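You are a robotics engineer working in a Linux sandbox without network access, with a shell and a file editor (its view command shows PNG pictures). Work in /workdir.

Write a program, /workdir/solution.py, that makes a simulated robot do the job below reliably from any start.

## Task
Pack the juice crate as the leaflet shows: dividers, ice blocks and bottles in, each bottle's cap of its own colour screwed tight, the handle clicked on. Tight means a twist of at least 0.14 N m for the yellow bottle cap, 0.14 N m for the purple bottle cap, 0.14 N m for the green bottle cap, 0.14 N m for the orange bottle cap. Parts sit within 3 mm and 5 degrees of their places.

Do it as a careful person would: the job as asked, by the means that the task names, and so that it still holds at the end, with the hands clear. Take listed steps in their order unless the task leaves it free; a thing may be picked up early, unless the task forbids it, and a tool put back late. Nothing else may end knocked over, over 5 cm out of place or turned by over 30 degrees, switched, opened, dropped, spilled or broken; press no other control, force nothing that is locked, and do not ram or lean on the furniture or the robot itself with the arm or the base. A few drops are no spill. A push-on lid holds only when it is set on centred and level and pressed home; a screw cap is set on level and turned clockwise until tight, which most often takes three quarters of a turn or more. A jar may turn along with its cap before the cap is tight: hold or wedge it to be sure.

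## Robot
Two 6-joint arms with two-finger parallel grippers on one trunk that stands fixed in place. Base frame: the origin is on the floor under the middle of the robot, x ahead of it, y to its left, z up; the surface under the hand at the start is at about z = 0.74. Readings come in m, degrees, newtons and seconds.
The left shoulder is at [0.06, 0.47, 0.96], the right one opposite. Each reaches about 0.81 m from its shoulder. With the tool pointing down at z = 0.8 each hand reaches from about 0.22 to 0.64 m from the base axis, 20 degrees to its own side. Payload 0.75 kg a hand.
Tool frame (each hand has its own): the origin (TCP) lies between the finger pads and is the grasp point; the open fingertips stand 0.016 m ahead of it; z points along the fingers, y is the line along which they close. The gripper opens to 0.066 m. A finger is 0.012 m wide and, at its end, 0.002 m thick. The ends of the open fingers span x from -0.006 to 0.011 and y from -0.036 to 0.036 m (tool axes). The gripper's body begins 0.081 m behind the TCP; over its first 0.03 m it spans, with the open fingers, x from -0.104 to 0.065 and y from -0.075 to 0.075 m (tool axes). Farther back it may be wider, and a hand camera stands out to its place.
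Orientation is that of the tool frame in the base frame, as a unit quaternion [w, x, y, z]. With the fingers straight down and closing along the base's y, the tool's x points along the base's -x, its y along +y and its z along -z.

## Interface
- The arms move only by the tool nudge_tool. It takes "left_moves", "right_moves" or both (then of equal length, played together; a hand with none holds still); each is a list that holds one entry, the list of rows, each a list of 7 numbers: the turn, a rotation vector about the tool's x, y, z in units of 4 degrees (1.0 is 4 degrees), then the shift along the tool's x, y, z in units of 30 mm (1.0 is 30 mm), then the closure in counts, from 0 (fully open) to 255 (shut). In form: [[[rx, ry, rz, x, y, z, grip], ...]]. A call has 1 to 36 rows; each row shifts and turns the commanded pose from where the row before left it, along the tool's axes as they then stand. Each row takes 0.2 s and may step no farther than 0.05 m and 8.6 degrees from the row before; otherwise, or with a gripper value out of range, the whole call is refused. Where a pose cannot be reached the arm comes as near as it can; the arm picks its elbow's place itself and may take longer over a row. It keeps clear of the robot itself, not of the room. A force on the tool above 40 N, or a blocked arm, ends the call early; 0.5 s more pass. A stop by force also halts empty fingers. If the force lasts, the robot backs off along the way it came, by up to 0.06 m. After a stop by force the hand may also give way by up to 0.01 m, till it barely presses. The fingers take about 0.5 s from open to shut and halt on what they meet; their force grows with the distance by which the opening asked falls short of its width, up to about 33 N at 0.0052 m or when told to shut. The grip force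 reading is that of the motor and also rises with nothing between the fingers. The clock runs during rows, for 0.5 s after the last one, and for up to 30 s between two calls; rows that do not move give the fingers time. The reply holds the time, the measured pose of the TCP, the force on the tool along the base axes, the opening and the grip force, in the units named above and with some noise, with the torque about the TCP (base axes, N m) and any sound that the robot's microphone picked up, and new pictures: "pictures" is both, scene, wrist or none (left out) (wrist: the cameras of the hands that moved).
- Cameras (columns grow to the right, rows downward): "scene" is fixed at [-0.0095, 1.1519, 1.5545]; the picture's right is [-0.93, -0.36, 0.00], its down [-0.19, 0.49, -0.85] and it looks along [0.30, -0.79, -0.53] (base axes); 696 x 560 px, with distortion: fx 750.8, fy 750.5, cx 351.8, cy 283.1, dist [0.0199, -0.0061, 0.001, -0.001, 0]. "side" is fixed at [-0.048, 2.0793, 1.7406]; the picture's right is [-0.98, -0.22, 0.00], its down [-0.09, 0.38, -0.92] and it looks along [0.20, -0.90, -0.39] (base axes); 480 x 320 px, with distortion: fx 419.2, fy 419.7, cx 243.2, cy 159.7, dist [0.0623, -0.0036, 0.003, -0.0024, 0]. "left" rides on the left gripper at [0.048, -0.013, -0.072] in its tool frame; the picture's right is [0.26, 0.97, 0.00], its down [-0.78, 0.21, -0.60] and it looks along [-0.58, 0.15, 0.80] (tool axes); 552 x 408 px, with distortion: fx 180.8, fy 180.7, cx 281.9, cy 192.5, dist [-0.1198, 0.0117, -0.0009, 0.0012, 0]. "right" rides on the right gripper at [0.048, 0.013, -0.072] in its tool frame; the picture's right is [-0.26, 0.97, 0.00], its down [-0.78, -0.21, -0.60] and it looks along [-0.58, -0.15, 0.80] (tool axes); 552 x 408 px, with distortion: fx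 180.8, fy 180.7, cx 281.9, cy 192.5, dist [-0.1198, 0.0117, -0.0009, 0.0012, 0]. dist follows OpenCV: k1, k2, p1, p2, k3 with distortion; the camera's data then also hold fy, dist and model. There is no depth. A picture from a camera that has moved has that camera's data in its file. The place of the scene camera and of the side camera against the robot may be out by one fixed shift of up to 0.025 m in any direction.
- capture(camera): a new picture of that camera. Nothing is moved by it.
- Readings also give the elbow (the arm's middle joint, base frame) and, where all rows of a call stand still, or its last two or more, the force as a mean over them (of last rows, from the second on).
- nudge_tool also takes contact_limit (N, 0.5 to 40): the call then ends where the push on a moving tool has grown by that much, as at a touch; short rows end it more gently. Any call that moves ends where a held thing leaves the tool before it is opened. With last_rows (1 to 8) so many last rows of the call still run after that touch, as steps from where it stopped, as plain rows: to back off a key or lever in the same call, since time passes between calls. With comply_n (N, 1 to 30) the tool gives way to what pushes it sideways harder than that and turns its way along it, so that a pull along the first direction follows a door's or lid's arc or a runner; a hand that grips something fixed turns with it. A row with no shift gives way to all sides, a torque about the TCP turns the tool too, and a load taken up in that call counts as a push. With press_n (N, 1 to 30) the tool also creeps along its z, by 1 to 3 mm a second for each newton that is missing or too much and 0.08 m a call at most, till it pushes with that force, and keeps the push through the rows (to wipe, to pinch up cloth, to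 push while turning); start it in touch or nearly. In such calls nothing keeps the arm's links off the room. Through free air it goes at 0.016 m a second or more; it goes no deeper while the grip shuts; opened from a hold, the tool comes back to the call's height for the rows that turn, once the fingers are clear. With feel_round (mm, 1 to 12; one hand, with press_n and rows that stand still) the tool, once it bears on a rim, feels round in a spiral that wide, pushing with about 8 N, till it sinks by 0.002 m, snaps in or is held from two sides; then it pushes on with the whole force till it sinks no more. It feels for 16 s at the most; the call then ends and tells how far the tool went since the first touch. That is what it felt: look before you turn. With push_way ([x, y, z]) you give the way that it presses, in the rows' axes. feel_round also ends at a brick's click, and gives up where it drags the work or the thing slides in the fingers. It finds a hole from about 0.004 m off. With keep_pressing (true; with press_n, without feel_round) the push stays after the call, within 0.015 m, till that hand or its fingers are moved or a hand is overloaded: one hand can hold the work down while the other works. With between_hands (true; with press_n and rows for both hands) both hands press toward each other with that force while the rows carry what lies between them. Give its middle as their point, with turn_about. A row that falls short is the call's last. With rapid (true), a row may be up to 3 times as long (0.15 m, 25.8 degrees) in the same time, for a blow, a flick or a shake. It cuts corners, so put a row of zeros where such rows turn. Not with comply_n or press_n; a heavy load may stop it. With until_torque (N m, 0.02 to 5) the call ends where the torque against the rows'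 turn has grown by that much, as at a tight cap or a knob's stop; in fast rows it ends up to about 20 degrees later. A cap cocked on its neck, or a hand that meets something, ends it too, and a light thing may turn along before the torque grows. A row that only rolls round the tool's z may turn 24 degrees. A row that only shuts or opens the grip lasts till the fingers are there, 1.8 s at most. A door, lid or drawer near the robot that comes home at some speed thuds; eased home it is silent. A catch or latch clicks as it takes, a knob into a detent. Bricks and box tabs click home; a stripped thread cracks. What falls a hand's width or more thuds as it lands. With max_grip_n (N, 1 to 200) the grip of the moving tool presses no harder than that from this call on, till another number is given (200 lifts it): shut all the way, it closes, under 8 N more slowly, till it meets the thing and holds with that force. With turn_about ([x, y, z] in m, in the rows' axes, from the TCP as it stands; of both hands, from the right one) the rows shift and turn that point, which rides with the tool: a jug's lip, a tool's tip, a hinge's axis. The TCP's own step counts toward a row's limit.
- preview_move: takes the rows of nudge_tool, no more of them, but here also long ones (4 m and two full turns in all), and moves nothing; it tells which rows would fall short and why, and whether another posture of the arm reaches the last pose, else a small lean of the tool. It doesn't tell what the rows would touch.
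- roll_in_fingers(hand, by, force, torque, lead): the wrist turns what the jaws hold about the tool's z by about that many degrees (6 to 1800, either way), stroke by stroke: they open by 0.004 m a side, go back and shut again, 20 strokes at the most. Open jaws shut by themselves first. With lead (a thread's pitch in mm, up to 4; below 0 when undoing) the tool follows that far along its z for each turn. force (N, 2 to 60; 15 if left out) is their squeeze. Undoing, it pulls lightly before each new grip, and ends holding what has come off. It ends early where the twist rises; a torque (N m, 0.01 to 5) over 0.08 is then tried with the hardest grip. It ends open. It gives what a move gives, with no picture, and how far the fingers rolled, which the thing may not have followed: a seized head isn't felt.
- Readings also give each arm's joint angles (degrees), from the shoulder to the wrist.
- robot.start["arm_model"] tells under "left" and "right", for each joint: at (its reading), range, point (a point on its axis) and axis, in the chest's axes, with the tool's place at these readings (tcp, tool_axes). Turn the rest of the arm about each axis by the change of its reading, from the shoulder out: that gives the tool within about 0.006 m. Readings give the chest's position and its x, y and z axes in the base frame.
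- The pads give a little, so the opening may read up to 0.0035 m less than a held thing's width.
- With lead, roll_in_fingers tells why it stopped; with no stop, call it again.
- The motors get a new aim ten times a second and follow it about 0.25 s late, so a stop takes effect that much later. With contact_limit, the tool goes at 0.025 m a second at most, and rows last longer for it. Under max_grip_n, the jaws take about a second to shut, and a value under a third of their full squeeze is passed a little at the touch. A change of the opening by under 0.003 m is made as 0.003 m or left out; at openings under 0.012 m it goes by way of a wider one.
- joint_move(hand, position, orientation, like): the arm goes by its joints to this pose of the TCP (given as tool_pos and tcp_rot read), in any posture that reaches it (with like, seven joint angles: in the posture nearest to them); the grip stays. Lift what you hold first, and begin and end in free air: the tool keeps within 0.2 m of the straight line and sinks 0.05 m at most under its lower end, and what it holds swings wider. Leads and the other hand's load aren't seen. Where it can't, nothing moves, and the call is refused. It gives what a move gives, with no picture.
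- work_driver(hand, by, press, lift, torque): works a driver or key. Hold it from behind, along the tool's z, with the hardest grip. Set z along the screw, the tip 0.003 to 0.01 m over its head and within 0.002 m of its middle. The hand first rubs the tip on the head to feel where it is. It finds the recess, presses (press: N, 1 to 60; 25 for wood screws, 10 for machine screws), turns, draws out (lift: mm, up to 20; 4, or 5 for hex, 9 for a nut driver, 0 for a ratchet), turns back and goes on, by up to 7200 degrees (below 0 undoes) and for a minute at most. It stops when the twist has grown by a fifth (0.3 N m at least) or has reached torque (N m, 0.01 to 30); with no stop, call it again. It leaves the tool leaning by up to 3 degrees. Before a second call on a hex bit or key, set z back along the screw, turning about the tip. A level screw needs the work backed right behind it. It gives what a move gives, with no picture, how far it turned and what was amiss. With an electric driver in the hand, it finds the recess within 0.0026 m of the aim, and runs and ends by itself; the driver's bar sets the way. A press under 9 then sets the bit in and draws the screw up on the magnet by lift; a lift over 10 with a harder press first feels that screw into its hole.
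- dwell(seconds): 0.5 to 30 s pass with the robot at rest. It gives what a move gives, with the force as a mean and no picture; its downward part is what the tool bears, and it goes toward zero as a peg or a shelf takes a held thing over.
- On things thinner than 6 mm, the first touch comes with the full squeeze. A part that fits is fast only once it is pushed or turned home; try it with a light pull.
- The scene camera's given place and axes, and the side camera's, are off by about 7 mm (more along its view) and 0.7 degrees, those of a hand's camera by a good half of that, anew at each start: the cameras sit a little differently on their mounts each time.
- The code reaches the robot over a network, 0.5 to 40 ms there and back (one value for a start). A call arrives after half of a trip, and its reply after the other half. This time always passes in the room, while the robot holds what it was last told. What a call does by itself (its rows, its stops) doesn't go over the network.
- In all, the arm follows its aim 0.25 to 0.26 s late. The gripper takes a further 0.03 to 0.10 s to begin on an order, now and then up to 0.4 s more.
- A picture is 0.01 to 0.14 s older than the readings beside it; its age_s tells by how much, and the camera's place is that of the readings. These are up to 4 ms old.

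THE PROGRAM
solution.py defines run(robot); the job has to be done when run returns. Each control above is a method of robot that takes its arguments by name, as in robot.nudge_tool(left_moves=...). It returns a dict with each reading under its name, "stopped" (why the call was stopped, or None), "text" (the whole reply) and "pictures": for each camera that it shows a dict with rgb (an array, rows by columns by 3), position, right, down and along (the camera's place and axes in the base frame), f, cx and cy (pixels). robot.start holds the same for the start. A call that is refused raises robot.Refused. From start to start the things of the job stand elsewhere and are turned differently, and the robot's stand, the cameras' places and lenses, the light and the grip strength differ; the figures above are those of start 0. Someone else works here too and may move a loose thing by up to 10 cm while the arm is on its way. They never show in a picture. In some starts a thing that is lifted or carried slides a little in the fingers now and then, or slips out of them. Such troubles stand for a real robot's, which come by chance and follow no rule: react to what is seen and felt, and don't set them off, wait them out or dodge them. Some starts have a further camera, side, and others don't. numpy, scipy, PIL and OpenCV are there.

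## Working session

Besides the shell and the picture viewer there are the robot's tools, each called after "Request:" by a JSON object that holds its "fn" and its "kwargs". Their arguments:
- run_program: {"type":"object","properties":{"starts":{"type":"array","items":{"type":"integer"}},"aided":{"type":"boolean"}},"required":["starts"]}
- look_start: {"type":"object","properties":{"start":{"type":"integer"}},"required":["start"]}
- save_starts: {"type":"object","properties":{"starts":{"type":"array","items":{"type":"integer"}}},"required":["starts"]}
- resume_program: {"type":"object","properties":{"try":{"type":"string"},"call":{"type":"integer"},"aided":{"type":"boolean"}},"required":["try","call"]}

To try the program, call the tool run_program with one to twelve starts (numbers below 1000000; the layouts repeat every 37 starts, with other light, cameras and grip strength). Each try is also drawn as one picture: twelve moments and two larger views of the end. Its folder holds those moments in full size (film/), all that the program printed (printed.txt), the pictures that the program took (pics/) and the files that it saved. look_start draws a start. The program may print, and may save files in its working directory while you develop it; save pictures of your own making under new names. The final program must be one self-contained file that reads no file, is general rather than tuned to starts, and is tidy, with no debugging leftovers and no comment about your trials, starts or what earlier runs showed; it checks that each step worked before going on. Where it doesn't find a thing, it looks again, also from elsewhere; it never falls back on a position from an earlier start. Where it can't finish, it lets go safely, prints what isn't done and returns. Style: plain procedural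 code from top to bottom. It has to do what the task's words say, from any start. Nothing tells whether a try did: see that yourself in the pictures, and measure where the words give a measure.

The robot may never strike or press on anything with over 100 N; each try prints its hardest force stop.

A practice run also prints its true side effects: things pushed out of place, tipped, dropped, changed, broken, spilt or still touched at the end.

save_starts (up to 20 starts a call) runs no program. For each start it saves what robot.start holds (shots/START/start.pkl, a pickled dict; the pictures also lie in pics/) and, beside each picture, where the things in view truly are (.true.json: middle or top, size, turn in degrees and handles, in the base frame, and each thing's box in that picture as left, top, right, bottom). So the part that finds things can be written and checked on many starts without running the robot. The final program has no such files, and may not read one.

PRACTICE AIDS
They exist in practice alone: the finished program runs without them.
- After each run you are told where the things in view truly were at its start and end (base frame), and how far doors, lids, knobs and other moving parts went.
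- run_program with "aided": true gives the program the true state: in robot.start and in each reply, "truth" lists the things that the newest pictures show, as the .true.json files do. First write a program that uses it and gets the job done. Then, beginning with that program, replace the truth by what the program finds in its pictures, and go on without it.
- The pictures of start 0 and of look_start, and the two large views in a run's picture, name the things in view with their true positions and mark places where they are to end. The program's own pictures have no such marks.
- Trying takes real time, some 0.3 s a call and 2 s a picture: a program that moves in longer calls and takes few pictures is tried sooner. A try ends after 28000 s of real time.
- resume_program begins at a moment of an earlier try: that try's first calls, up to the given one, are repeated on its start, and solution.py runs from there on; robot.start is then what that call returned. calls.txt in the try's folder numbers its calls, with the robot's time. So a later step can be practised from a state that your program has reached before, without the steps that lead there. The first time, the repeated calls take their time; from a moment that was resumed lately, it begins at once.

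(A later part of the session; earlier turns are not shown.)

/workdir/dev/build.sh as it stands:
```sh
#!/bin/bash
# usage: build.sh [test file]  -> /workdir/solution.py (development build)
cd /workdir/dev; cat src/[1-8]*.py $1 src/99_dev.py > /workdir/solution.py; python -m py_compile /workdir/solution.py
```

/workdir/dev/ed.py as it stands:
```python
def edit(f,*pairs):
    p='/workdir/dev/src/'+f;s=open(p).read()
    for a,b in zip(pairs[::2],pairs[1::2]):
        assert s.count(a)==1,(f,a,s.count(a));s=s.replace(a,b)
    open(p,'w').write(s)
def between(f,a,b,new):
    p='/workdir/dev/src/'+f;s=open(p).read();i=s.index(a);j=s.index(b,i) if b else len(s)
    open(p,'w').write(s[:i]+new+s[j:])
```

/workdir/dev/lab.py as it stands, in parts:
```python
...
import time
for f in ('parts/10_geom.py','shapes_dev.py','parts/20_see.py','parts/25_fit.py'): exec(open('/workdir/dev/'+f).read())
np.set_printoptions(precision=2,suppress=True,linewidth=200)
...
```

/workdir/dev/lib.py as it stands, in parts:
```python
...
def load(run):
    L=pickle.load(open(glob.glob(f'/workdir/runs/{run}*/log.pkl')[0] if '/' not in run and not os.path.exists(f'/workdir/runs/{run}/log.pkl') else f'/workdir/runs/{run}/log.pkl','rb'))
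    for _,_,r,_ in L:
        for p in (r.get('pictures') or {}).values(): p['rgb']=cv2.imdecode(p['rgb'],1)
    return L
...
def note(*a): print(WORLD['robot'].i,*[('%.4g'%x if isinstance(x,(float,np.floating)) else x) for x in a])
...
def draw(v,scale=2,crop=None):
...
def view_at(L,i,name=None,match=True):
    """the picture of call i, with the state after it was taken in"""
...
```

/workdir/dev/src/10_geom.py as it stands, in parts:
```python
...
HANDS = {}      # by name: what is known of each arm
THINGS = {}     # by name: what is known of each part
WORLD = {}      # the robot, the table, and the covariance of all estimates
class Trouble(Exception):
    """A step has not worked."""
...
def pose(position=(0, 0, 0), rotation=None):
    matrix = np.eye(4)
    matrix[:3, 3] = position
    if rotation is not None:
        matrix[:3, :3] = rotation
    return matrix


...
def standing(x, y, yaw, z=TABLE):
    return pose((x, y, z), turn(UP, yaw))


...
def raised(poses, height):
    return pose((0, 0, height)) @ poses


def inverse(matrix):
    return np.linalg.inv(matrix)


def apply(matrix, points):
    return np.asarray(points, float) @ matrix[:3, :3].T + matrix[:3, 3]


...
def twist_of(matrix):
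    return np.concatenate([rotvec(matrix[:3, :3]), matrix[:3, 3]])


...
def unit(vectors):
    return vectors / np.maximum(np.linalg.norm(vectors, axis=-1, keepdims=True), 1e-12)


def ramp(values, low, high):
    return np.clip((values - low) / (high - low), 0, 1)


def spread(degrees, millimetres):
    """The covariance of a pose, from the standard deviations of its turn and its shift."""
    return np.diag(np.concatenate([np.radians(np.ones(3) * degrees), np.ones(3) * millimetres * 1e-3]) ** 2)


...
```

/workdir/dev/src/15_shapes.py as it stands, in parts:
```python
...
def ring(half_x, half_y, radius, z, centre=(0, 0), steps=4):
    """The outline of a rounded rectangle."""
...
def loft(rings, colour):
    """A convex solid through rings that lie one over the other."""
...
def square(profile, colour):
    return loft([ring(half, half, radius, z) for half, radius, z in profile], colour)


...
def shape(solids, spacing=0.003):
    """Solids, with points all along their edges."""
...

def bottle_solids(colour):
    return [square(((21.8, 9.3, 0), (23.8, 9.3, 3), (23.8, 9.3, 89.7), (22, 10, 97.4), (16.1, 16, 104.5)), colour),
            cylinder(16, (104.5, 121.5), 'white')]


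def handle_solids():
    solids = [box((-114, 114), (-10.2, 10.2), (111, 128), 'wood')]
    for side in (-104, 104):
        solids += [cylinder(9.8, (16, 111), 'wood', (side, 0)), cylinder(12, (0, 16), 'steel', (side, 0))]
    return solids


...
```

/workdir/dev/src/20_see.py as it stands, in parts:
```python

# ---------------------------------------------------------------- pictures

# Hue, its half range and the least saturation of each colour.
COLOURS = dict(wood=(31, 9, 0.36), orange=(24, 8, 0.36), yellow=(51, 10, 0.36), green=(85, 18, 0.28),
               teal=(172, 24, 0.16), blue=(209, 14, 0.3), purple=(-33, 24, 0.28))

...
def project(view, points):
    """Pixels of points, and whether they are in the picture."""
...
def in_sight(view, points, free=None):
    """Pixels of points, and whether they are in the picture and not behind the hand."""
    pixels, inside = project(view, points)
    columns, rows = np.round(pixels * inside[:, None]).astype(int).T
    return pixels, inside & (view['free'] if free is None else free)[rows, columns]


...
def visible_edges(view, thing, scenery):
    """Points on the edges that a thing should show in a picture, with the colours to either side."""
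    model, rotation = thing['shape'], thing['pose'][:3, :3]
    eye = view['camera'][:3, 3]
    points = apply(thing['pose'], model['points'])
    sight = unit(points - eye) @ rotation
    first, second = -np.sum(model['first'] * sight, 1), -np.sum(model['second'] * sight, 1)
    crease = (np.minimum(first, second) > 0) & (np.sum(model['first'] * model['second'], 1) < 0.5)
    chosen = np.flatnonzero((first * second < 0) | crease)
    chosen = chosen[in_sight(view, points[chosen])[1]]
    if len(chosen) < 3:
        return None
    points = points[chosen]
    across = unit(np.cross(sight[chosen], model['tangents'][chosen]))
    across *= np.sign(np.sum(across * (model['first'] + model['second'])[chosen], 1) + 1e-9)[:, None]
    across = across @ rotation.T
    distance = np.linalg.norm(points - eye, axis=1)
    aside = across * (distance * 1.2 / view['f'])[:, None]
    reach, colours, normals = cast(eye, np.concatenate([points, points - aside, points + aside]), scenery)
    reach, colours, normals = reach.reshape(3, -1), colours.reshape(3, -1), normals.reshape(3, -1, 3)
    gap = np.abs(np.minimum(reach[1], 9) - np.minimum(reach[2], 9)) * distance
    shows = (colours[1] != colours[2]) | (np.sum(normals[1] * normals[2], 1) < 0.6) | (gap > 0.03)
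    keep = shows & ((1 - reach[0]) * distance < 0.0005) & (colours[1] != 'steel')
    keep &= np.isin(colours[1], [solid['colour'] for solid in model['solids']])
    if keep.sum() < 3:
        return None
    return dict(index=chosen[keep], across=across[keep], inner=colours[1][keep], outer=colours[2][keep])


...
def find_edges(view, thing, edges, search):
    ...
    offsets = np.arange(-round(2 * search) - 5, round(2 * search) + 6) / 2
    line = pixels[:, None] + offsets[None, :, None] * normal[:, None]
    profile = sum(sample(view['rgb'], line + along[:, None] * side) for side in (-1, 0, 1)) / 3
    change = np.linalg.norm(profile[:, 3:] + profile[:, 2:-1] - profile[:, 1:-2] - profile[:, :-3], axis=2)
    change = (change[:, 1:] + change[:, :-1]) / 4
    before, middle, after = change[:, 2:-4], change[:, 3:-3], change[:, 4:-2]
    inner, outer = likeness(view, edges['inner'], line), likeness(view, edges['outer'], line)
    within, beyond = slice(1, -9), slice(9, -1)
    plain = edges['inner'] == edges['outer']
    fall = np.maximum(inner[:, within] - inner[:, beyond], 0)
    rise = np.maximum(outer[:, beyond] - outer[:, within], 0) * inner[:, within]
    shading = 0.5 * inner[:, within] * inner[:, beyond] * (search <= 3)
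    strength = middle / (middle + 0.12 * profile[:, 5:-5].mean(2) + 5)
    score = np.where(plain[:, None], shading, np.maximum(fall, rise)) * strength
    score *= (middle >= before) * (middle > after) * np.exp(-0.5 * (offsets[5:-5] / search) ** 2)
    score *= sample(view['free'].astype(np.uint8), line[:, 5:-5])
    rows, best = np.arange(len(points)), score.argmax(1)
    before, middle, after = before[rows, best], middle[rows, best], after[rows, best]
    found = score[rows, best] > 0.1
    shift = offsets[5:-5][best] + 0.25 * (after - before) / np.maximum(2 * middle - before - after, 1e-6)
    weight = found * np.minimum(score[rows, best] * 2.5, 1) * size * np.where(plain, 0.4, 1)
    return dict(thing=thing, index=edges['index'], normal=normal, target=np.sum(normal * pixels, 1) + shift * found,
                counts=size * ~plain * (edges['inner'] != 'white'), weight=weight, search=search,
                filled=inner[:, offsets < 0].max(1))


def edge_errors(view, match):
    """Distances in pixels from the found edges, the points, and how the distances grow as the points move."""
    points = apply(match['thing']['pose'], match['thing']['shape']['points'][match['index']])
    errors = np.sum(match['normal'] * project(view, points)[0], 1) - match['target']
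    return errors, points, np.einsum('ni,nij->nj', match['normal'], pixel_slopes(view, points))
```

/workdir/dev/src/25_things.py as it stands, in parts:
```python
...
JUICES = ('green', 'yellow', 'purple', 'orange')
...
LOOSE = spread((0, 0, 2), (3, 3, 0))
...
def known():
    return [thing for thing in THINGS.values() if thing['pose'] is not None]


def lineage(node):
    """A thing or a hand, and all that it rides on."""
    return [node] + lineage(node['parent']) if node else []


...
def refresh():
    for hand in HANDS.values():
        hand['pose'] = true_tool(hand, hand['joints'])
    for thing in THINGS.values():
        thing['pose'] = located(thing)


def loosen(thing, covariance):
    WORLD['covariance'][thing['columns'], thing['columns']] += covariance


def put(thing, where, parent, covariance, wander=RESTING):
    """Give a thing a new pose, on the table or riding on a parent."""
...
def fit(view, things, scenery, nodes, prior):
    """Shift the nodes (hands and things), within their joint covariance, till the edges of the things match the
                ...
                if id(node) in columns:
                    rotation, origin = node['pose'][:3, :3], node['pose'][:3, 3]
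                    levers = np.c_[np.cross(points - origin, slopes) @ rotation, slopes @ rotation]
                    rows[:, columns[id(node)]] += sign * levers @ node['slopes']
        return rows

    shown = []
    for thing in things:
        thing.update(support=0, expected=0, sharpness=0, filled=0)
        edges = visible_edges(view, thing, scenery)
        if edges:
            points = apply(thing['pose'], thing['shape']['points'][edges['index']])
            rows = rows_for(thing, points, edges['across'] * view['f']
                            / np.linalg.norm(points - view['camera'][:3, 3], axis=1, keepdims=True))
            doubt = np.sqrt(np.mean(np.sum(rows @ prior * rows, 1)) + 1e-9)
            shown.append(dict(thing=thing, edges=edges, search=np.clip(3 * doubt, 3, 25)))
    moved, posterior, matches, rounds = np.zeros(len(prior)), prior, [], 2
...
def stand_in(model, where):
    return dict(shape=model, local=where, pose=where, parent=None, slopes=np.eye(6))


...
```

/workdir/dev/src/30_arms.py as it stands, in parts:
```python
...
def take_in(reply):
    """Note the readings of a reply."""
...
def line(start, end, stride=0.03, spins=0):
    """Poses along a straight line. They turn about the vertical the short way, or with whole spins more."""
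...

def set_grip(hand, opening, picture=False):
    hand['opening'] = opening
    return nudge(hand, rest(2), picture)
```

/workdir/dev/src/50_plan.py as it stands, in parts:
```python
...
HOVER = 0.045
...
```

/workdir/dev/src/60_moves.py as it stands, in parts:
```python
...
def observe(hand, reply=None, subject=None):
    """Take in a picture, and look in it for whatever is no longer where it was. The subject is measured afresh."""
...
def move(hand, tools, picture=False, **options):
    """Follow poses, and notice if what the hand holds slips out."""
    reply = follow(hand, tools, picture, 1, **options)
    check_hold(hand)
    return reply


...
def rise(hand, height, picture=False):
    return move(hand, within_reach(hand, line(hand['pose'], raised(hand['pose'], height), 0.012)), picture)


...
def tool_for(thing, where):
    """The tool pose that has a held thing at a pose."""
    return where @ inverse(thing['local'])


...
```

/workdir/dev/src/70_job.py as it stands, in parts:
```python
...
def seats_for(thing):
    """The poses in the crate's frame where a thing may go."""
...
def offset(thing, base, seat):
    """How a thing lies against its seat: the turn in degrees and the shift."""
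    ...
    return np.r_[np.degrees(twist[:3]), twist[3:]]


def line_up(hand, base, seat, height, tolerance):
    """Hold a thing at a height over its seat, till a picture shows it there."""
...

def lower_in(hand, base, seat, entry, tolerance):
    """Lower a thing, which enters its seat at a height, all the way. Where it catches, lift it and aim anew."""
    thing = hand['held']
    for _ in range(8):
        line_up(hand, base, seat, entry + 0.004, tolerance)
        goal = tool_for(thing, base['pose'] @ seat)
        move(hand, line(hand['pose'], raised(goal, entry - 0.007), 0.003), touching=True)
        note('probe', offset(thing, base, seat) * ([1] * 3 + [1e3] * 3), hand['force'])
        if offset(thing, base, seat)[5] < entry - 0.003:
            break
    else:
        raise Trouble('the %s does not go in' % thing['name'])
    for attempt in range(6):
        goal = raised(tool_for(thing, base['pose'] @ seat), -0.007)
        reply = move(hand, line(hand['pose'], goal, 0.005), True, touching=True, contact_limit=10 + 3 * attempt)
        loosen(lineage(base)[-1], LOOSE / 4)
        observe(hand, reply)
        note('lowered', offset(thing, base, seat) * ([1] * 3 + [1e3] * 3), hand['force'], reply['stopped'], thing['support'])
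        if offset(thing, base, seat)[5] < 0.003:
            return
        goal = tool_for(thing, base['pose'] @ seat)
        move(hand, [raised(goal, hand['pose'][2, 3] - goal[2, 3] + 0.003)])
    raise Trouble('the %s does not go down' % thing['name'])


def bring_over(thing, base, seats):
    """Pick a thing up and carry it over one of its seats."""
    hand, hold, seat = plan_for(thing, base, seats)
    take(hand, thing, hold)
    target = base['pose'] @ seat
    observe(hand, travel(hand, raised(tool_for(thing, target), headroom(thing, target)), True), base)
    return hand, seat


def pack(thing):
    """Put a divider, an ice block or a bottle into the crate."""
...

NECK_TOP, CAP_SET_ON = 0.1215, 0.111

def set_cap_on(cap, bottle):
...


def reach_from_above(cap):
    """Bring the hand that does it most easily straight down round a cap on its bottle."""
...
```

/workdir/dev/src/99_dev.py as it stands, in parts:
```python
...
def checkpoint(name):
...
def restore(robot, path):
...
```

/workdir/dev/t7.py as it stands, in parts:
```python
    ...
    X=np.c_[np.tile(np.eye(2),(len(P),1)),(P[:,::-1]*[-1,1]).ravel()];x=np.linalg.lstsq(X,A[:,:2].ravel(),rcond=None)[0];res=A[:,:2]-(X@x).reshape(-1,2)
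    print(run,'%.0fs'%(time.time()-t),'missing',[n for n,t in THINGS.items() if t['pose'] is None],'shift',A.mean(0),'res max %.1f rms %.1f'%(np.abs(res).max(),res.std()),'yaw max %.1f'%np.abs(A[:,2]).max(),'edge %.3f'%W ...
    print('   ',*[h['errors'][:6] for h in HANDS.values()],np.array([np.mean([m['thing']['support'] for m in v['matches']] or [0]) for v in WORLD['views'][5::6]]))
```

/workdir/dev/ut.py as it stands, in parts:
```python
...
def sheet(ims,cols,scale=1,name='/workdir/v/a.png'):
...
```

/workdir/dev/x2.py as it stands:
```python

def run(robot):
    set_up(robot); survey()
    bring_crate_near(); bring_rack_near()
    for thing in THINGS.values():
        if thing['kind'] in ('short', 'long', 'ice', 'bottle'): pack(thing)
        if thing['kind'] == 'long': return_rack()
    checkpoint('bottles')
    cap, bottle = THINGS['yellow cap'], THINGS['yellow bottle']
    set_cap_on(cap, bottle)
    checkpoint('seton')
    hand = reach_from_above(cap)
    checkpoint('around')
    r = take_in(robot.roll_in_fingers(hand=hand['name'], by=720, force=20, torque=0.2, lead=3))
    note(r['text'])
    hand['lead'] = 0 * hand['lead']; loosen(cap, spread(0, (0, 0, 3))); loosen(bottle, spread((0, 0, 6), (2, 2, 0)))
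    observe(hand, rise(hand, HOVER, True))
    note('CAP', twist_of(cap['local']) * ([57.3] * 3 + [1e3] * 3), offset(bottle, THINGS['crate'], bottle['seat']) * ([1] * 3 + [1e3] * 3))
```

View /workdir/v/a.png

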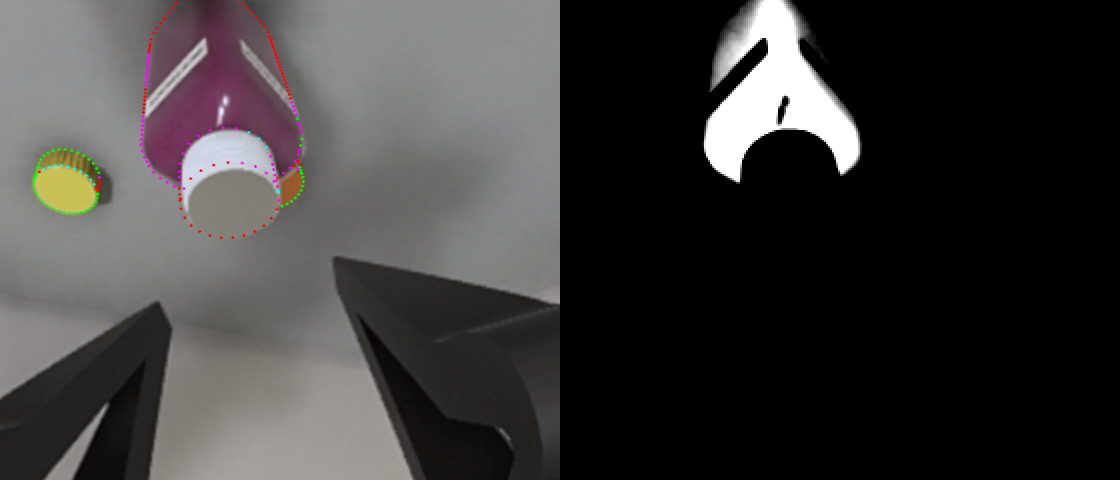

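```bash
cd /workdir/dev; python - <<'E'
from ed import *
edit('20_see.py',"    plain = edges['inner'] == edges['outer']\n","    plain = (edges['inner'] == edges['outer']) | (edges['inner'] == 'white') & (edges['outer'] == 'none')\n",
"green=(85, 18, 0.28)","green=(85, 18, 0.2)","purple=(-33, 24, 0.28)","purple=(-33, 24, 0.15)")
E
cat > t14.py <<'E'
from lib import *
from scipy.optimize import least_squares
S=[]
for run in ('007_start0','008_start0'):
    L=load(run)
    for i in range(13,len(L)-1):
        if L[i][2].get('pictures'):
            v=view_at(L,i,match=False);sc=[dict(t) for t in known()];v['hand']=None
            for t in sc:
                if t['kind']=='bottle' and np.linalg.norm(apply(t['pose'],(0,0,.1))-v['camera'][:3,3])<0.24 and in_sight(v,apply(t['pose'],t['shape']['points']))[1].mean()>0.6: S.append((v,t,[o for o in sc if o is not t]))
S=S[::2];print(len(S))
def solids(p,c): return [square(((21.8,9.3,0),(p[0],p[1],3),(p[0],p[1],p[2]),(p[3],p[4],p[5]),(p[6],p[7],p[8]),(p[9]+.1,p[9],p[10])),c),loft([ring(r,r,r,z,steps=6) for r,z in ((p[9],p[10]),(p[9],p[11]),(p[12],p[13]))],'white')]
p=np.array([23.8,9.3,89.7,22.8,9.7,95,20,12,101,16,104.5,119.8,15,121.5]);p0=p.copy()
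P=[t['pose'] for v,t,o in S]
for it in range(5):
    M=[];sup={}
    for k,(v,t,o) in enumerate(S):
        c=t['name'].split()[0];tr=stand_in(shape(solids(p,c)),P[k]);fit(v,[tr],o+[tr],[tr],spread((0.4,0.4,2),(1.5,1.5,0.7)));P[k]=tr['pose']
        if v['matches']: M.append((v,v['matches'][0],tr,t['pose']));sup.setdefault(c,[]).append((tr['support'],tr['sharpness']))
    print({c:np.mean(x,0) for c,x in sup.items()},p,flush=True)
    # Gauss-Newton on the profile, poses marginalised
    base=shape(solids(p,'green'));ends=np.concatenate([s['edges'] for s in solids(p,'green')])
    cnt=np.maximum(1,np.round(np.linalg.norm(ends[:,1]-ends[:,0],axis=1)/.003)).astype(int);sh=np.concatenate([(np.arange(n)+.5)/n for n in cnt])[:,None]
    def pts(q): e=np.repeat(np.concatenate([s['edges'] for s in solids(q,'green')]),cnt,0);return e[:,0]+sh*(e[:,1]-e[:,0])
    dP=np.stack([(pts(p+d*.01)-pts(p))/.01 for d in np.eye(len(p))],-1)
    H=np.eye(len(p))/1.5**2;g=-(p-p0)/1.5**2
    for v,m,tr,nom in M:
        e,X,sl=edge_errors(v,m);R=tr['pose'][:3,:3];A=np.einsum('ni,nik->nk',sl@R,dP[m['index']]);B=np.c_[np.cross(X-tr['pose'][:3,3],sl)@R,sl@R]
        w=m['weight']/(1+(e/1.0)**2)**2;W=np.linalg.inv(spread((0.5,0.5,3),(3,3,0.7)));x=twist_of(inverse(nom)@tr['pose'])
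        BB=np.linalg.inv(B.T@(B*w[:,None])+W);AB=A.T@(B*w[:,None])
        H+=A.T@(A*w[:,None])-AB@BB@AB.T;g+=-A.T@(e*w)+AB@BB@(B.T@(e*w)+W@x)
    p=p+np.linalg.solve(H,g);p[7]=min(p[7],p[6]-.1)
print(p)
ims=[]
for v,m,tr,_ in M[::max(1,len(M)//12)][:12]:
    v['matches']=[m];c=np.clip(project(v,apply(tr['pose'],[(0,0,.1)]))[0][0],70,[480,330]).astype(int);ims.append(draw(v,2,(c[0]-70,c[1]-70,c[0]+70,c[1]+70)))
sheet(ims,4)
E
python t14.py && echo ok
```

```text
25
{'yellow': array([0.84, 0.69]), 'green': array([0.59, 0.4 ]), 'purple': array([0.52, 0.36])} [ 23.8   9.3  89.7  22.8   9.7  95.   20.   12.  101.   16.  104.5 119.8  15.  121.5]
{'yellow': array([0.86, 0.73]), 'green': array([0.58, 0.42]), 'purple': array([0.48, 0.35])} [ 23.98   9.54  89.95  22.85  10.02  95.32  20.07  11.94 101.31  16.12 104.45 119.75  15.07 121.71]
{'yellow': array([0.86, 0.75]), 'green': array([0.58, 0.44]), 'purple': array([0.5 , 0.36])} [ 24.09   9.77  90.09  22.79  10.11  95.67  20.23  11.99 101.34  16.16 104.43 119.64  15.02 121.93]
{'yellow': array([0.86, 0.75]), 'green': array([0.58, 0.44]), 'purple': array([0.52, 0.36])} [ 24.12   9.84  90.17  22.74  10.06  95.84  20.28  11.91 101.31  16.17 104.41 119.51  14.98 121.98]
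{'yellow': array([0.85, 0.75]), 'green': array([0.59, 0.45]), 'purple': array([0.56, 0.38])} [ 24.13   9.88  90.19  22.71  10.03  95.95  20.26  11.83 101.32  16.18 104.4  119.36  14.96 121.97]
[ 24.14   9.9   90.15  22.74  10.    95.86  20.28  11.82 101.32  16.18 104.41 119.2   14.95 121.98]
ok
```

View /workdir/v/a.png

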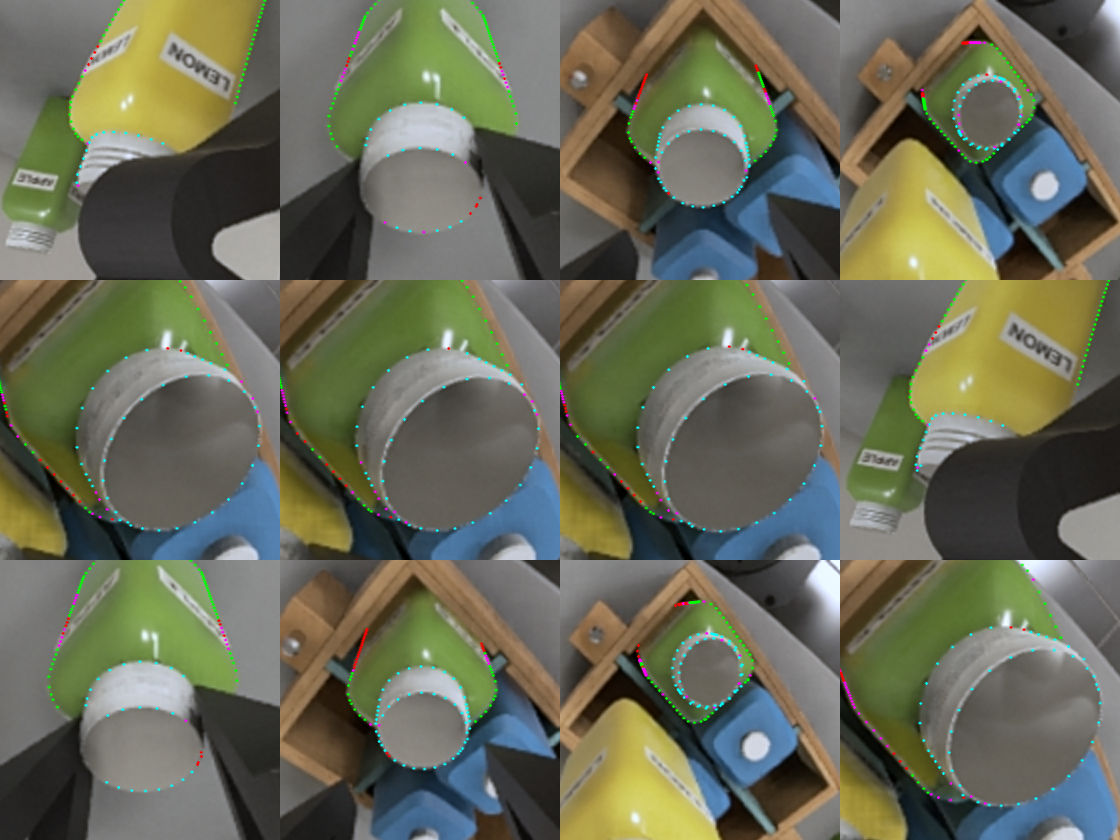

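```bash
cd /workdir/dev; python - <<'E'
from ed import *
between('15_shapes.py','def bottle_solids','def handle_solids','''def bottle_solids(colour):
    body = ((21.8, 9.3, 0), (24, 9.7, 3), (24, 9.7, 90.2), (22.7, 10, 95.9), (20.3, 11.8, 101.3), (16.2, 16.1, 104.4))
    neck = ((16.1, 104.4), (16.1, 119.3), (15, 121.8))
    return [square(body, colour), loft([ring(radius, radius, radius, z, steps=6) for radius, z in neck], 'white')]


''')
edit('20_see.py',"    return dict(index=chosen[keep], across=across[keep], inner=colours[1][keep], outer=colours[2][keep])",
"""    facing = np.sum(normals[1] * unit(eye - points), 1)
    return dict(index=chosen[keep], across=across[keep], inner=colours[1][keep], outer=colours[2][keep],
                plainness=0.15 + 0.85 * ramp(facing[keep], 0.2, 0.4))""".replace('plainness','clearness'),
"""                counts=size * ~plain * (edges['inner'] != 'white'), weight=weight, search=search,
                filled=inner[:, offsets < 0].max(1))""","""                counts=size * ~plain * edges['clearness'], weight=weight, search=search,
                filled=np.where(edges['inner'] == 'white', outer.max(1), inner[:, offsets < 0].max(1)))""")
E
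cat > t15.py <<'E'
from lib import *
# support statistics per thing over logged pictures (state as logged, thing refitted loosely)
S={}
for run in sys.argv[1:]:
    L=load(run)
    for i in range(13,len(L)-1):
        if L[i][2].get('pictures'):
            v=view_at(L,i,match=False);v['hand']=None;K=known()
            for t in K: t['slopes']=np.eye(6)
            fit(v,K,K,K,block_diag(*[spread((0.2,0.2,1),(1,1,0.4))]*len(K)))
            for t in K:
                if t['expected']>12: S.setdefault(t['name'],[]).append((t['support'],t['filled'],i))
for n,x in S.items(): x=np.array(x);print('%-22s'%n,len(x),'support',np.percentile(x[:,0],[0,10,50]),'filled',np.percentile(x[:,1],[0,10,50]),'worst',int(x[x[:,0].argmin(),2]))
E
python t15.py 008_start0 & python t7.py 005_start1 005_start3 005_start13 2>&1 | cut -c1-150; wait
```

```text
crate                  44 support [0.61 0.77 0.91] filled [0.92 0.95 0.99] worst 116
rack                   38 support [0.68 0.81 0.9 ] filled [0.85 0.95 0.97] worst 39
yellow bottle          31 support [0.82 0.84 0.9 ] filled [0.84 0.89 0.98] worst 134
yellow cap             6 support [0.93 0.94 0.98] filled [1. 1. 1.] worst 159
purple cap             29 support [0.82 0.92 0.98] filled [0.93 1.   1.  ] worst 145
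long divider           36 support [0.34 0.76 0.9 ] filled [0.57 0.84 0.97] worst 155
purple bottle          26 support [0.56 0.7  0.93] filled [0.83 0.89 0.95] worst 24
green bottle           26 support [0.7  0.76 0.88] filled [0.78 0.83 0.96] worst 153
handle                 34 support [0.83 0.86 0.94] filled [0.94 0.96 0.99] worst 73
orange cap             14 support [0.94 0.95 0.98] filled [1. 1. 1.] worst 75
second short divider   30 support [0.11 0.63 0.86] filled [0.24 0.75 0.91] worst 88
first short divider    22 support [0.48 0.56 0.83] filled [0.6  0.68 0.89] worst 75
first ice block        31 support [0.71 0.83 0.92] filled [0.89 0.93 0.98] worst 110
green cap              33 support [0.83 0.88 0.95] filled [1. 1. 1.] worst 117
second ice block       12 support [0.72 0.82 0.9 ] filled [0.84 0.89 1.  ] worst 117
orange bottle          20 support [0.76 0.8  0.87] filled [0.88 0.97 1.  ] worst 63
Traceback (most recent call last):
  File "/workdir/dev/t7.py", line 6, in <module>
    print(run,'%.0fs'%(time.time()-t),'missing',[n for n,t in THINGS.items() if t['pose'] is None],'shift',A.mean(0),'res max %.1f rms %.1f'%(np.abs(r
                                                                                                                                                      
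KeyError: 'votes'
```

```bash
cd /workdir/dev; sed -i "s/,list(WORLD\['votes'\].values()))/)/; /^    print('   '/d" t7.py; python - <<'E'
s=open('x2.py').read()
s=s.replace("def run(robot):",'''def persist(step, *things):
    for _ in range(3):
        try: return step(*things)
        except Trouble as trouble:
            note('TROUBLE', trouble)
            if any(hand['held'] for hand in HANDS.values()): raise
    raise Trouble('gave up')

def run(robot):''').replace("pack(thing)","persist(pack, thing)")
open('x2.py','w').write(s)
E
./build.sh x2.py
```

```text
(no output)
```

Request:
{"fn": "run_program", "kwargs": {"starts": [0], "aided": true}}

```text
start 0: the program ran to its end; ended at 507 s after 245 calls; force stops 0; side effects: none; picture: runs/009_start0/film.png
truly, at the start (base frame, m): juice crate middle [0.516, -0.005, 0.78], turned -179.0 degrees; short divider middle [0.463, 0.234, 0.775], turned -105.0 degrees; short divider middle [0.504, 0.223, 0.775], turned -105.0 degrees; long divider middle [0.544, 0.211, 0.775], turned -105.0 degrees; ice block middle [0.533, 0.524, 0.792], turned -147.0 degrees; ice block middle [0.309, 0.42, 0.792], turned 22.0 degrees; lemon juice bottle middle [0.514, -0.182, 0.8], turned 7.0 degrees; beetroot juice bottle middle [0.403, -0.352, 0.8], turned -16.0 degrees; apple juice bottle middle [0.591, -0.408, 0.8], turned -127.0 degrees; carrot juice bottle middle [0.33, -0.298, 0.8], turned -168.0 degrees; yellow bottle cap middle [0.319, -0.062, 0.748], turned 84.0 degrees; purple bottle cap middle [0.399, -0.191, 0.748], turned 66.0 degrees; green bottle cap middle [0.359, 0.22, 0.748], turned -174.0 degrees; orange bottle cap middle [0.479, -0.404, 0.748], turned 169.0 degrees; carrying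 handle middle [0.566, 0.362, 0.804], turned -7.0 degrees; divider rack middle [0.504, 0.223, 0.751], turned -105.0 degrees
truly, at the end (base frame, m): juice crate middle [0.355, 0.009, 0.78], turned -104.0 degrees; short divider middle [0.362, 0.036, 0.777], turned -14.0 degrees; short divider middle [0.348, -0.018, 0.777], turned -14.0 degrees; long divider middle [0.355, 0.009, 0.777], turned -105.0 degrees; ice block middle [0.329, 0.014, 0.8], turned 166.0 degrees; ice block middle [0.384, 0.0, 0.8], turned 76.0 degrees; lemon juice bottle middle [0.368, -0.053, 0.808], turned -21.0 degrees; beetroot juice bottle middle [0.397, 0.058, 0.808], turned 75.0 degrees; apple juice bottle middle [0.315, -0.038, 0.808], turned -104.0 degrees; carrot juice bottle middle [0.342, 0.072, 0.808], turned -102.0 degrees; yellow bottle cap middle [0.368, -0.053, 0.864], turned 144.0 degrees; purple bottle cap middle [0.399, -0.191, 0.748], turned 66.0 degrees; green bottle cap middle [0.359, 0.22, 0.748], turned -174.0 degrees; orange bottle cap middle [0.479, -0.404, 0.748], turned 169.0 degrees; carrying handle middle [0.566, 0.362, 0.804], turned -7.0 degrees; divider rack middle [0.501, 0.224, 0.751], turned -106.0 degrees
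calls 247 wall 374
```

```bash
cd /workdir/runs/009_start0; grep -E "PACKED.*bottle|gone|found|TROUBLE" notes.txt | cut -c1-130; sed -n '/CHECKPOINT bottles/,$p' notes.txt | grep -vE "^(left|right|chest)" | cut -c1-600
```

```text
151 301s PACKED green bottle [0.1 0.1 0.2 1.3 1.7 0.6] 0.894 43.6
168 330s PACKED yellow bottle [-0.1 0.1 -0.1 2.0 1.3 0.3] 0.943 33
205 384s PACKED purple bottle [-0.4 -0.5 -1.6 2.8 -2.1 -0.5] 0.665 29.9
227 422s PACKED orange bottle [-0.2 -0.2 0.4 1.7 -1.7 0.1] 0.714 32.7
227 422s CHECKPOINT bottles
227 422s plan yellow cap ('right', np.float64(0.2), 0, [])
228 428s reach yellow cap right support 1 30.3 off 0.358 3.09e-05
230 431s down [-0.1 -0.1 1.1] None
231 433s grip 38.4 [-0.5 0.3 1.6]
232 434s lifted 1 19.7 [-0.05 0.13 -0.01] [0.24 -0.13 0.58]
233 440s line up 1.8 [0.4 0.3 0.9 -1.0 1.2 29.8] 0.982 0.998
235 442s line up 0.931 [0.0 0.4 -0.1 -0.7 -0.5 12.2] 1 0.891
236 444s probe [0.0 0.4 -0.1 -0.9 -0.1 2.5] [0.9 1.2 3.0]
237 445s lowered [0.1 0.2 -0.1 0.6 0.1 2.7] [-0.2 0.9 1.8] stopped in row 3 (right hand): the force on the tool changed by as much as was asked; the commanded pose now lies on the row's line, as far along as the tool got 1
240 449s SET ON [-0.0 -0.0 0.0 0.2 -0.0 1.7] 1
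240 449s CHECKPOINT seton
241 451s reach yellow cap right support 1 18 off 0.276 0.387
243 455s down [0.71 0.64 0.75] None
243 455s CHECKPOINT around
244 506s t: 505.6
fingers rolled: 720.0
strokes: 6
245 507s CAP [-0.3 -0.1 60.0 0.1 0.1 107.7] [0.0 0.1 -6.2 -0.4 -0.4 0.4]
```

```bash
cd /workdir/runs/009_start0; sed -n '/CHECKPOINT around/,$p' notes.txt | grep -vE "^(left|chest)" | cut -c1-300; tail -4 calls.txt | cut -c1-200; sed -n '/plan purple bottle/,/PACKED purple/p' notes.txt | cut -c1-140; ls
```

```text
243 455s CHECKPOINT around
244 506s t: 505.6
right_tool_pos: [0.3672, -0.0512, 0.8703]
right_tcp_rot: [-0.007, 0.339, 0.941, -0.014]
right_force: [-0.7, -0.9, 0.6]
right_mean force: [-0.31, -0.6, -0.13]
right_torque: [0.01, -0.04, 0.04]
right_width: 0.0576
right_finger_force: 0.0
right_joint angles: [53.6, 39.6, 0.0, 66.5, 0.3, 75.7, 93.1]
right_elbow: [0.2009, -0.279, 1.153]
fingers rolled: 720.0
strokes: 6
245 507s CAP [-0.3 -0.1 60.0 0.1 0.1 107.7] [0.0 0.1 -6.2 -0.4 -0.4 0.4]
242 452.3 s nudge_tool
243 454.6 s nudge_tool
244 505.6 s roll_in_fingers
245 507.1 s nudge_tool
168 330s plan purple bottle ('right', np.float64(1.3), 30, [])
169 334s reach purple bottle right support 0.725 43.7 off 0.933 6.8
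172 339s down [1.6 0.3 0.1] None
175 342s grip 31.1 [-0.3 0.7 -1.2]
176 343s lifted 0.812 47.8 [0.06 0.42 0.46] [-0.54 0.38 0.18]
177 349s line up 2.62 [0.3 -0.3 -0.8 2.1 0.8 120.5] 0.782 0.969
183 356s line up 1.4 [-0.3 -0.3 0.1 -1.0 -0.9 62.9] 0.642 0.897
184 357s probe [-0.2 -0.6 -0.2 0.8 -0.6 57.7] [-0.3 -1.4 -1.3]
184 357s line up 1.14 [-0.2 -0.6 -0.2 0.8 -0.6 57.7] 0.642 0.897
186 359s line up 0.391 [-0.3 -0.2 0.2 0.0 -0.3 61.5] 0.636 0.896
187 361s probe [0.0 -0.5 -0.0 1.0 0.3 57.2] [0.0 1.1 -0.5]
187 361s line up 1.01 [0.0 -0.5 -0.0 1.0 0.3 57.2] 0.636 0.896
189 362s line up 0.533 [-0.3 -0.1 -0.1 -0.3 -0.4 63.9] 0.66 0.877
190 364s probe [-0.1 -0.4 0.0 -0.2 -3.0 55.5] [0.0 -0.2 -1.1]
190 364s line up 3.06 [-0.1 -0.4 0.0 -0.2 -3.0 55.5] 0.66 0.877
192 366s line up 1.37 [0.2 0.1 -0.2 -1.2 -0.3 60.7] 0.609 0.872
193 368s probe [0.3 -0.6 -0.1 1.5 0.8 55.9] [-0.10 0.70 -1.00]
193 368s line up 1.76 [0.3 -0.6 -0.1 1.5 0.8 55.9] 0.609 0.872
195 369s line up 2.87 [-0.9 -0.5 0.9 1.8 -1.6 64.2] 0.653 0.903
200 374s line up 2.28 [-0.6 -0.1 0.4 -0.1 -2.1 60.5] 0.619 0.912
201 376s probe [-0.3 0.0 -0.0 -0.4 -0.6 50.9] [-1.0 -1.8 -1.8]
202 379s lowered [-0.4 -0.7 -0.6 3.3 -2.7 -0.1] [-0.2 -0.8 4.9] None 0.494
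205 384s PACKED purple bottle [-0.4 -0.5 -1.6 2.8 -2.1 -0.5] 0.665 29.9
calls.txt
film
film.png
log.pkl
notes.txt
pics
printed.txt
solution.py
state_around.pkl
state_bottles.pkl
state_seton.pkl
```

```bash
cd /workdir/dev; python - <<'E'
from lib import *
L=load('009_start0')
for i in (240,242,245):
    print(i,[x for x in L[i][2].get('truth',[]) if 'yellow' in x['name']])
print(L[244][2].keys())
E
python - <<'E'
from ed import *
between('70_job.py','def lower_in','def bring_over','''def lower_in(hand, base, seat, entry, tolerance):
    """Lower a thing, which enters its seat at a height, all the way. Where it catches, lift it and aim anew."""
    thing, height = hand['held'], np.inf
    for attempt in range(9):
        outside = height > entry - 0.004
        if outside:
            line_up(hand, base, seat, entry + 0.004, tolerance)
        goal = tool_for(thing, base['pose'] @ seat)
        first = raised(goal, entry - 0.006 if outside else height + 0.003)
        tools = line(hand['pose'], first, 0.002) + line(first, raised(goal, -0.007), 0.005)
        reply = move(hand, tools, True, touching=True, contact_limit=6 if outside else 8 + 2 * attempt)
        loosen(lineage(base)[-1], LOOSE / 4)
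        observe(hand, reply)
        height = offset(thing, base, seat)[5]
        note('lowered', offset(thing, base, seat) * ([1] * 3 + [1e3] * 3), hand['force'], bool(reply['stopped']), thing['support'])
        if height < 0.003:
            return
    raise Trouble('the %s does not go in' % thing['name'])


''')
edit('70_job.py',"NECK_TOP, CAP_SET_ON = 0.1215, 0.111","NECK_TOP, CAP_SET_ON = 0.1218, 0.1135")
E
cat > x3.py <<'E'

def run(robot):
    restore(robot, '/workdir/runs/009_start0/state_around.pkl')
    hand = HANDS['right']; cap, bottle = THINGS['yellow cap'], THINGS['yellow bottle']
    for k in range(2):
        r = take_in(robot.roll_in_fingers(hand=hand['name'], by=360, force=20, torque=0.2, lead=3))
        note(r['text'][r['text'].index('right_elbow'):].replace('\n', ' | '), r['stopped'], r['right_torque'], r['right_tool_pos'], r['right_joint angles'][-1], [k for k in r if not k.startswith(('left', 'right'))])
        observe(hand); note([(x['centre'], x['yaw']) for x in robot.last['truth'] if 'yellow' in x['name'] or 'lemon' in x['name']])
E
./build.sh x3.py
```

```text
240 [{'name': 'yellow bottle cap', 'centre': [0.37, -0.053, 0.869], 'size': [0.04, 0.04, 0.017], 'yaw': 136.0, 'tilt': 0, 'foot_top_z': [0.861, 0.878]}]
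242 [{'name': 'yellow bottle cap', 'centre': [0.37, -0.053, 0.869], 'size': [0.04, 0.04, 0.017], 'yaw': 136.0, 'tilt': 0, 'foot_top_z': [0.861, 0.878]}]
245 [{'name': 'yellow bottle cap', 'centre': [0.368, -0.053, 0.864], 'size': [0.04, 0.04, 0.017], 'yaw': 144.0, 'tilt': 0, 'foot_top_z': [0.855, 0.872]}]
dict_keys(['stopped', 'text', 't', 'left_tool_pos', 'left_tcp_rot', 'left_force', 'left_mean force', 'left_torque', 'left_width', 'left_finger_force', 'left_joint angles', 'left_elbow', 'right_tool_pos', 'right_tcp_rot', 'right_force', 'right_mean force', 'right_torque', 'right_width', 'right_finger_force', 'right_joint angles', 'right_elbow', 'chest position', 'chest axes', 'fingers rolled', 'strokes', 'truth', 'pictures'])
```

Request:
{"fn": "resume_program", "kwargs": {"try": "009_start0", "call": 244, "aided": true}}

```text
start 0: the program ran to its end; ended at 533 s after 4 calls; force stops 0; side effects: none; picture: runs/010_start0/film.png
truly, at the start (base frame, m): juice crate middle [0.516, -0.005, 0.78], turned -179.0 degrees; short divider middle [0.463, 0.234, 0.775], turned -105.0 degrees; short divider middle [0.504, 0.223, 0.775], turned -105.0 degrees; long divider middle [0.544, 0.211, 0.775], turned -105.0 degrees; ice block middle [0.533, 0.524, 0.792], turned -147.0 degrees; ice block middle [0.309, 0.42, 0.792], turned 22.0 degrees; lemon juice bottle middle [0.514, -0.182, 0.8], turned 7.0 degrees; beetroot juice bottle middle [0.403, -0.352, 0.8], turned -16.0 degrees; apple juice bottle middle [0.591, -0.408, 0.8], turned -127.0 degrees; carrot juice bottle middle [0.33, -0.298, 0.8], turned -168.0 degrees; yellow bottle cap middle [0.319, -0.062, 0.748], turned 84.0 degrees; purple bottle cap middle [0.399, -0.191, 0.748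], turned 66.0 degrees; green bottle cap middle [0.359, 0.22, 0.748], turned -174.0 degrees; orange bottle cap middle [0.479, -0.404, 0.748], turned 169.0 degrees; carrying handle middle [0.566, 0.362, 0.804], turned -7.0 degrees; divider rack middle [0.504, 0.223, 0.751], turned -105.0 degrees
truly, at the end (base frame, m): juice crate middle [0.354, 0.009, 0.78], turned -106.0 degrees; short divider middle [0.361, 0.036, 0.777], turned -15.0 degrees; short divider middle [0.346, -0.018, 0.777], turned -16.0 degrees; long divider middle [0.353, 0.009, 0.777], turned -106.0 degrees; ice block middle [0.328, 0.014, 0.8], turned 164.0 degrees; ice block middle [0.383, -0.001, 0.8], turned 75.0 degrees; lemon juice bottle middle [0.365, -0.054, 0.808], turned -21.0 degrees; beetroot juice bottle middle [0.397, 0.057, 0.808], turned 74.0 degrees; apple juice bottle middle [0.313, -0.037, 0.808], turned -106.0 degrees; carrot juice bottle middle [0.343, 0.072, 0.808], turned -104.0 degrees; yellow bottle cap middle [0.365, -0.054, 0.863], turned 129.0 degrees; purple bottle cap middle [0.399, -0.191, 0.748], turned 66.0 degrees; green bottle cap middle [0.359, 0.22, 0.748], turned -174.0 degrees; orange bottle cap middle [0.479, -0.404, 0.748], turned 169.0 degrees; carrying handle middle [0.566, 0.362, 0.804], turned -7.0 degrees; divider rack middle [0.501, 0.224, 0.751], turned -106.0 degrees
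calls 6 wall 22
```

```bash
cd /workdir/runs/; ls -d 01*; cut -c1-700 010*/notes.txt
```

```text
010_start0
1 519s right_elbow: [0.201, -0.279, 1.1529] | chest position: [-0.0, -0.0001, 0.96] | chest axes: [[1.0, 0.0, 0.0], [0.0, 1.0, 0.0], [0.0, 0.0, 1.0]] | fingers rolled: 13.0 | strokes: 2 | stopped: the twist at the wrist rose to the torque asked for the twist at the wrist rose to the torque asked for [0.07, -0.01, 0.0] [0.3663, -0.0518, 0.8709] 108 ['stopped', 'text', 't', 'chest position', 'chest axes', 'fingers rolled', 'strokes', 'truth', 'pictures']
2 519s [([0.368, -0.053, 0.808], -20.0), ([0.368, -0.053, 0.863], 130.0)]
3 533s right_elbow: [0.2, -0.2779, 1.153] | chest position: [-0.0, -0.0001, 0.96] | chest axes: [[1.0, 0.0, 0.0], [0.0, 1.0, 0.0], [0.0, 0.0, 1.0]] | fingers rolled: 6.0 | strokes: 2 | stopped: the twist at the wrist rose to the torque asked for the twist at the wrist rose to the torque asked for [-0.04, -0.04, -0.01] [0.3636, -0.0509, 0.8693] 117 ['stopped', 'text', 't', 'chest position', 'chest axes', 'fingers rolled', 'strokes', 'truth', 'pictures']
4 534s [([0.365, -0.054, 0.808], -21.0), ([0.365, -0.054, 0.863], 129.0)]
```

```bash
cd /workdir/dev; python - <<'E'
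from ed import *
edit('70_job.py',"""        if height < 0.003:
            return
    raise Trouble('the %s does not go in' % thing['name'])""","""        if height < 0.003 and (attempt > 4 or np.linalg.norm(offset(thing, base, seat)[3:5]) < 0.0015):
            return
    raise Trouble('the %s does not go in' % thing['name'])""",
"NECK_TOP, CAP_SET_ON = 0.1218, 0.1135","NECK_TOP, CAP_SET_ON, CAP_HOME = 0.1218, 0.1135, 0.1072\nPITCH, TWIST = 3, 0.19")
edit('30_arms.py',"def set_grip(",'''def roll(hand, **options):
    reply = take_in(WORLD['robot'].roll_in_fingers(hand=hand['name'], force=20, **options))
    hand['lead'] = np.zeros(6)
    return reply


def set_grip(''')
E
cat >> src/70_job.py <<'E'


def screw_tight(cap, bottle):
    """Turn a cap till the wrist feels the twist asked for, and see that it has come down its thread."""
    hand = reach_from_above(cap)
    reply = roll(hand, by=1200, torque=TWIST, lead=PITCH)
    note('rolled', reply['fingers rolled'], reply['stopped'], reply.get('sound'))
    put(cap, bottle['pose'] @ pose((0, 0, CAP_HOME + 0.001)), bottle, spread((1.5, 1.5, 0), (0.3, 0.3, 3)))
    bottle['local'] = bottle['local'] @ standing(0, 0, -4, 0)
    loosen(bottle, spread((0, 0, 4), (1.5, 1.5, 0)))
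    refresh()
    observe(hand, rise(hand, 0.03, True), cap)
    note('SCREWED', twist_of(cap['local']) * ([57.3] * 3 + [1e3] * 3), cap['support'])
    if 'torque' not in (reply['stopped'] or '') or cap['local'][2, 3] > CAP_HOME + 0.0025:
        raise Trouble('the %s is not tight' % cap['name'])


def straighten(cap, bottle):
    """A bottle turns along with its cap till it wedges: turn it back to square, which takes next to no twist."""
    crate = THINGS['crate']
    for _ in range(3):
        note('bottle', offset(bottle, crate, bottle['seat']) * ([1] * 3 + [1e3] * 3), bottle['support'])
        if abs(offset(bottle, crate, bottle['seat'])[2]) < 2.5:
            return
        hand = reach_from_above(cap)
        back = standing(0, 0, -offset(bottle, crate, bottle['seat'])[2], 0)
        set_grip(hand, 0)
        move(hand, line(hand['pose'], cap['pose'] @ back @ inverse(cap['pose']) @ hand['pose']))
        set_grip(hand, 0.05)
        bottle['local'] = bottle['local'] @ back
        loosen(bottle, spread((0, 0, 2), (1.5, 1.5, 0)))
        refresh()
        observe(hand, rise(hand, HOVER, True), cap)
    raise Trouble('the %s is not square' % bottle['name'])
E
cat > x3.py <<'E'

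def run(robot):
    restore(robot, '/workdir/runs/009_start0/state_bottles.pkl')
    for colour in JUICES:
        cap, bottle = THINGS[colour + ' cap'], THINGS[colour + ' bottle']
        set_cap_on(cap, bottle); screw_tight(cap, bottle); straighten(cap, bottle)
        note('TRUTH', [(x['centre'], x['yaw']) for x in robot.last['truth'] if colour in x['name'] or 'crate' in x['name'] or dict(green='apple', yellow='lemon', purple='beet', orange='carrot')[colour] in x['name']])
    checkpoint('caps')
    crate, thing = THINGS['crate'], THINGS['handle']
    hand, seat = bring_over(thing, crate, seats_for(thing))
    checkpoint('over')
    line_up(hand, crate, seat, 0.018, 0.0012)
    goal = tool_for(thing, crate['pose'] @ seat)
    for limit in (6, 15, 25, 35):
        r = move(hand, line(hand['pose'], raised(goal, -0.002 - limit * 0.0005), 0.002), True, touching=True, contact_limit=limit)
        observe(hand, r)
        note('pressed', limit, offset(thing, crate, seat) * ([1] * 3 + [1e3] * 3), hand['force'], thing['support'], thing['expected'], [l for l in r['text'].split('\n') if not l.startswith(('left', 'right', 'chest', 't:', 'stopped'))][:3], [(x['centre'], x['yaw'], x['tilt']) for x in r['truth'] if 'handle' in x['name'] or 'crate' in x['name']])
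E
./build.sh x3.py
```

```text
(no output)
```

Request:
{"fn": "resume_program", "kwargs": {"try": "009_start0", "call": 227, "aided": true}}

```text
start 0: the program ran to its end; ended at 673 s after 58 calls; force stops 0; side effects: none; picture: runs/011_start0/film.png
truly, at the start (base frame, m): juice crate middle [0.516, -0.005, 0.78], turned -179.0 degrees; short divider middle [0.463, 0.234, 0.775], turned -105.0 degrees; short divider middle [0.504, 0.223, 0.775], turned -105.0 degrees; long divider middle [0.544, 0.211, 0.775], turned -105.0 degrees; ice block middle [0.533, 0.524, 0.792], turned -147.0 degrees; ice block middle [0.309, 0.42, 0.792], turned 22.0 degrees; lemon juice bottle middle [0.514, -0.182, 0.8], turned 7.0 degrees; beetroot juice bottle middle [0.403, -0.352, 0.8], turned -16.0 degrees; apple juice bottle middle [0.591, -0.408, 0.8], turned -127.0 degrees; carrot juice bottle middle [0.33, -0.298, 0.8], turned -168.0 degrees; yellow bottle cap middle [0.319, -0.062, 0.748], turned 84.0 degrees; purple bottle cap middle [0.399, -0.191, 0.748], turned 66.0 degrees; green bottle cap middle [0.359, 0.22, 0.748], turned -174.0 degrees; orange bottle cap middle [0.479, -0.404, 0.748], turned 169.0 degrees; carrying handle middle [0.566, 0.362, 0.804], turned -7.0 degrees; divider rack middle [0.504, 0.223, 0.751], turned -105.0 degrees
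truly, at the end (base frame, m): juice crate middle [0.354, 0.008, 0.78], turned -108.0 degrees; short divider middle [0.363, 0.035, 0.777], turned -18.0 degrees; short divider middle [0.345, -0.018, 0.777], turned -18.0 degrees; long divider middle [0.353, 0.008, 0.777], turned -108.0 degrees; ice block middle [0.328, 0.015, 0.8], turned 162.0 degrees; ice block middle [0.383, -0.003, 0.8], turned 72.0 degrees; lemon juice bottle middle [0.363, -0.054, 0.808], turned -26.0 degrees; beetroot juice bottle middle [0.4, 0.055, 0.808], turned 72.0 degrees; apple juice bottle middle [0.308, -0.034, 0.808], turned -108.0 degrees; carrot juice bottle middle [0.346, 0.072, 0.808], turned -106.0 degrees; yellow bottle cap middle [0.363, -0.055, 0.864], turned -152.0 degrees; purple bottle cap middle [0.399, -0.191, 0.748], turned 66.0 degrees; green bottle cap middle [0.308, -0.034, 0.863], turned 84.0 degrees; orange bottle cap middle [0.479, -0.404, 0.748], turned 169.0 degrees; carrying handle middle [0.566, 0.362, 0.804], turned -7.0 degrees; divider rack middle [0.501, 0.224, 0.751], turned -106.0 degrees
Traceback (most recent call last):
  File "solution.py", line 1801, in run
    try: _run(R)
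         ~~~~^^^
  File "solution.py", line 1758, in run
    set_cap_on(cap, bottle); screw_tight(cap, bottle); straighten(cap, bottle)
                             ~~~~~~~~~~~^^^^^^^^^^^^^
  File "solution.py", line 1733, in screw_tight
    raise Trouble('the %s is not tight' % cap['name'])
<run_path>.Trouble: the yellow cap is not tight

calls 60 wall 189
```

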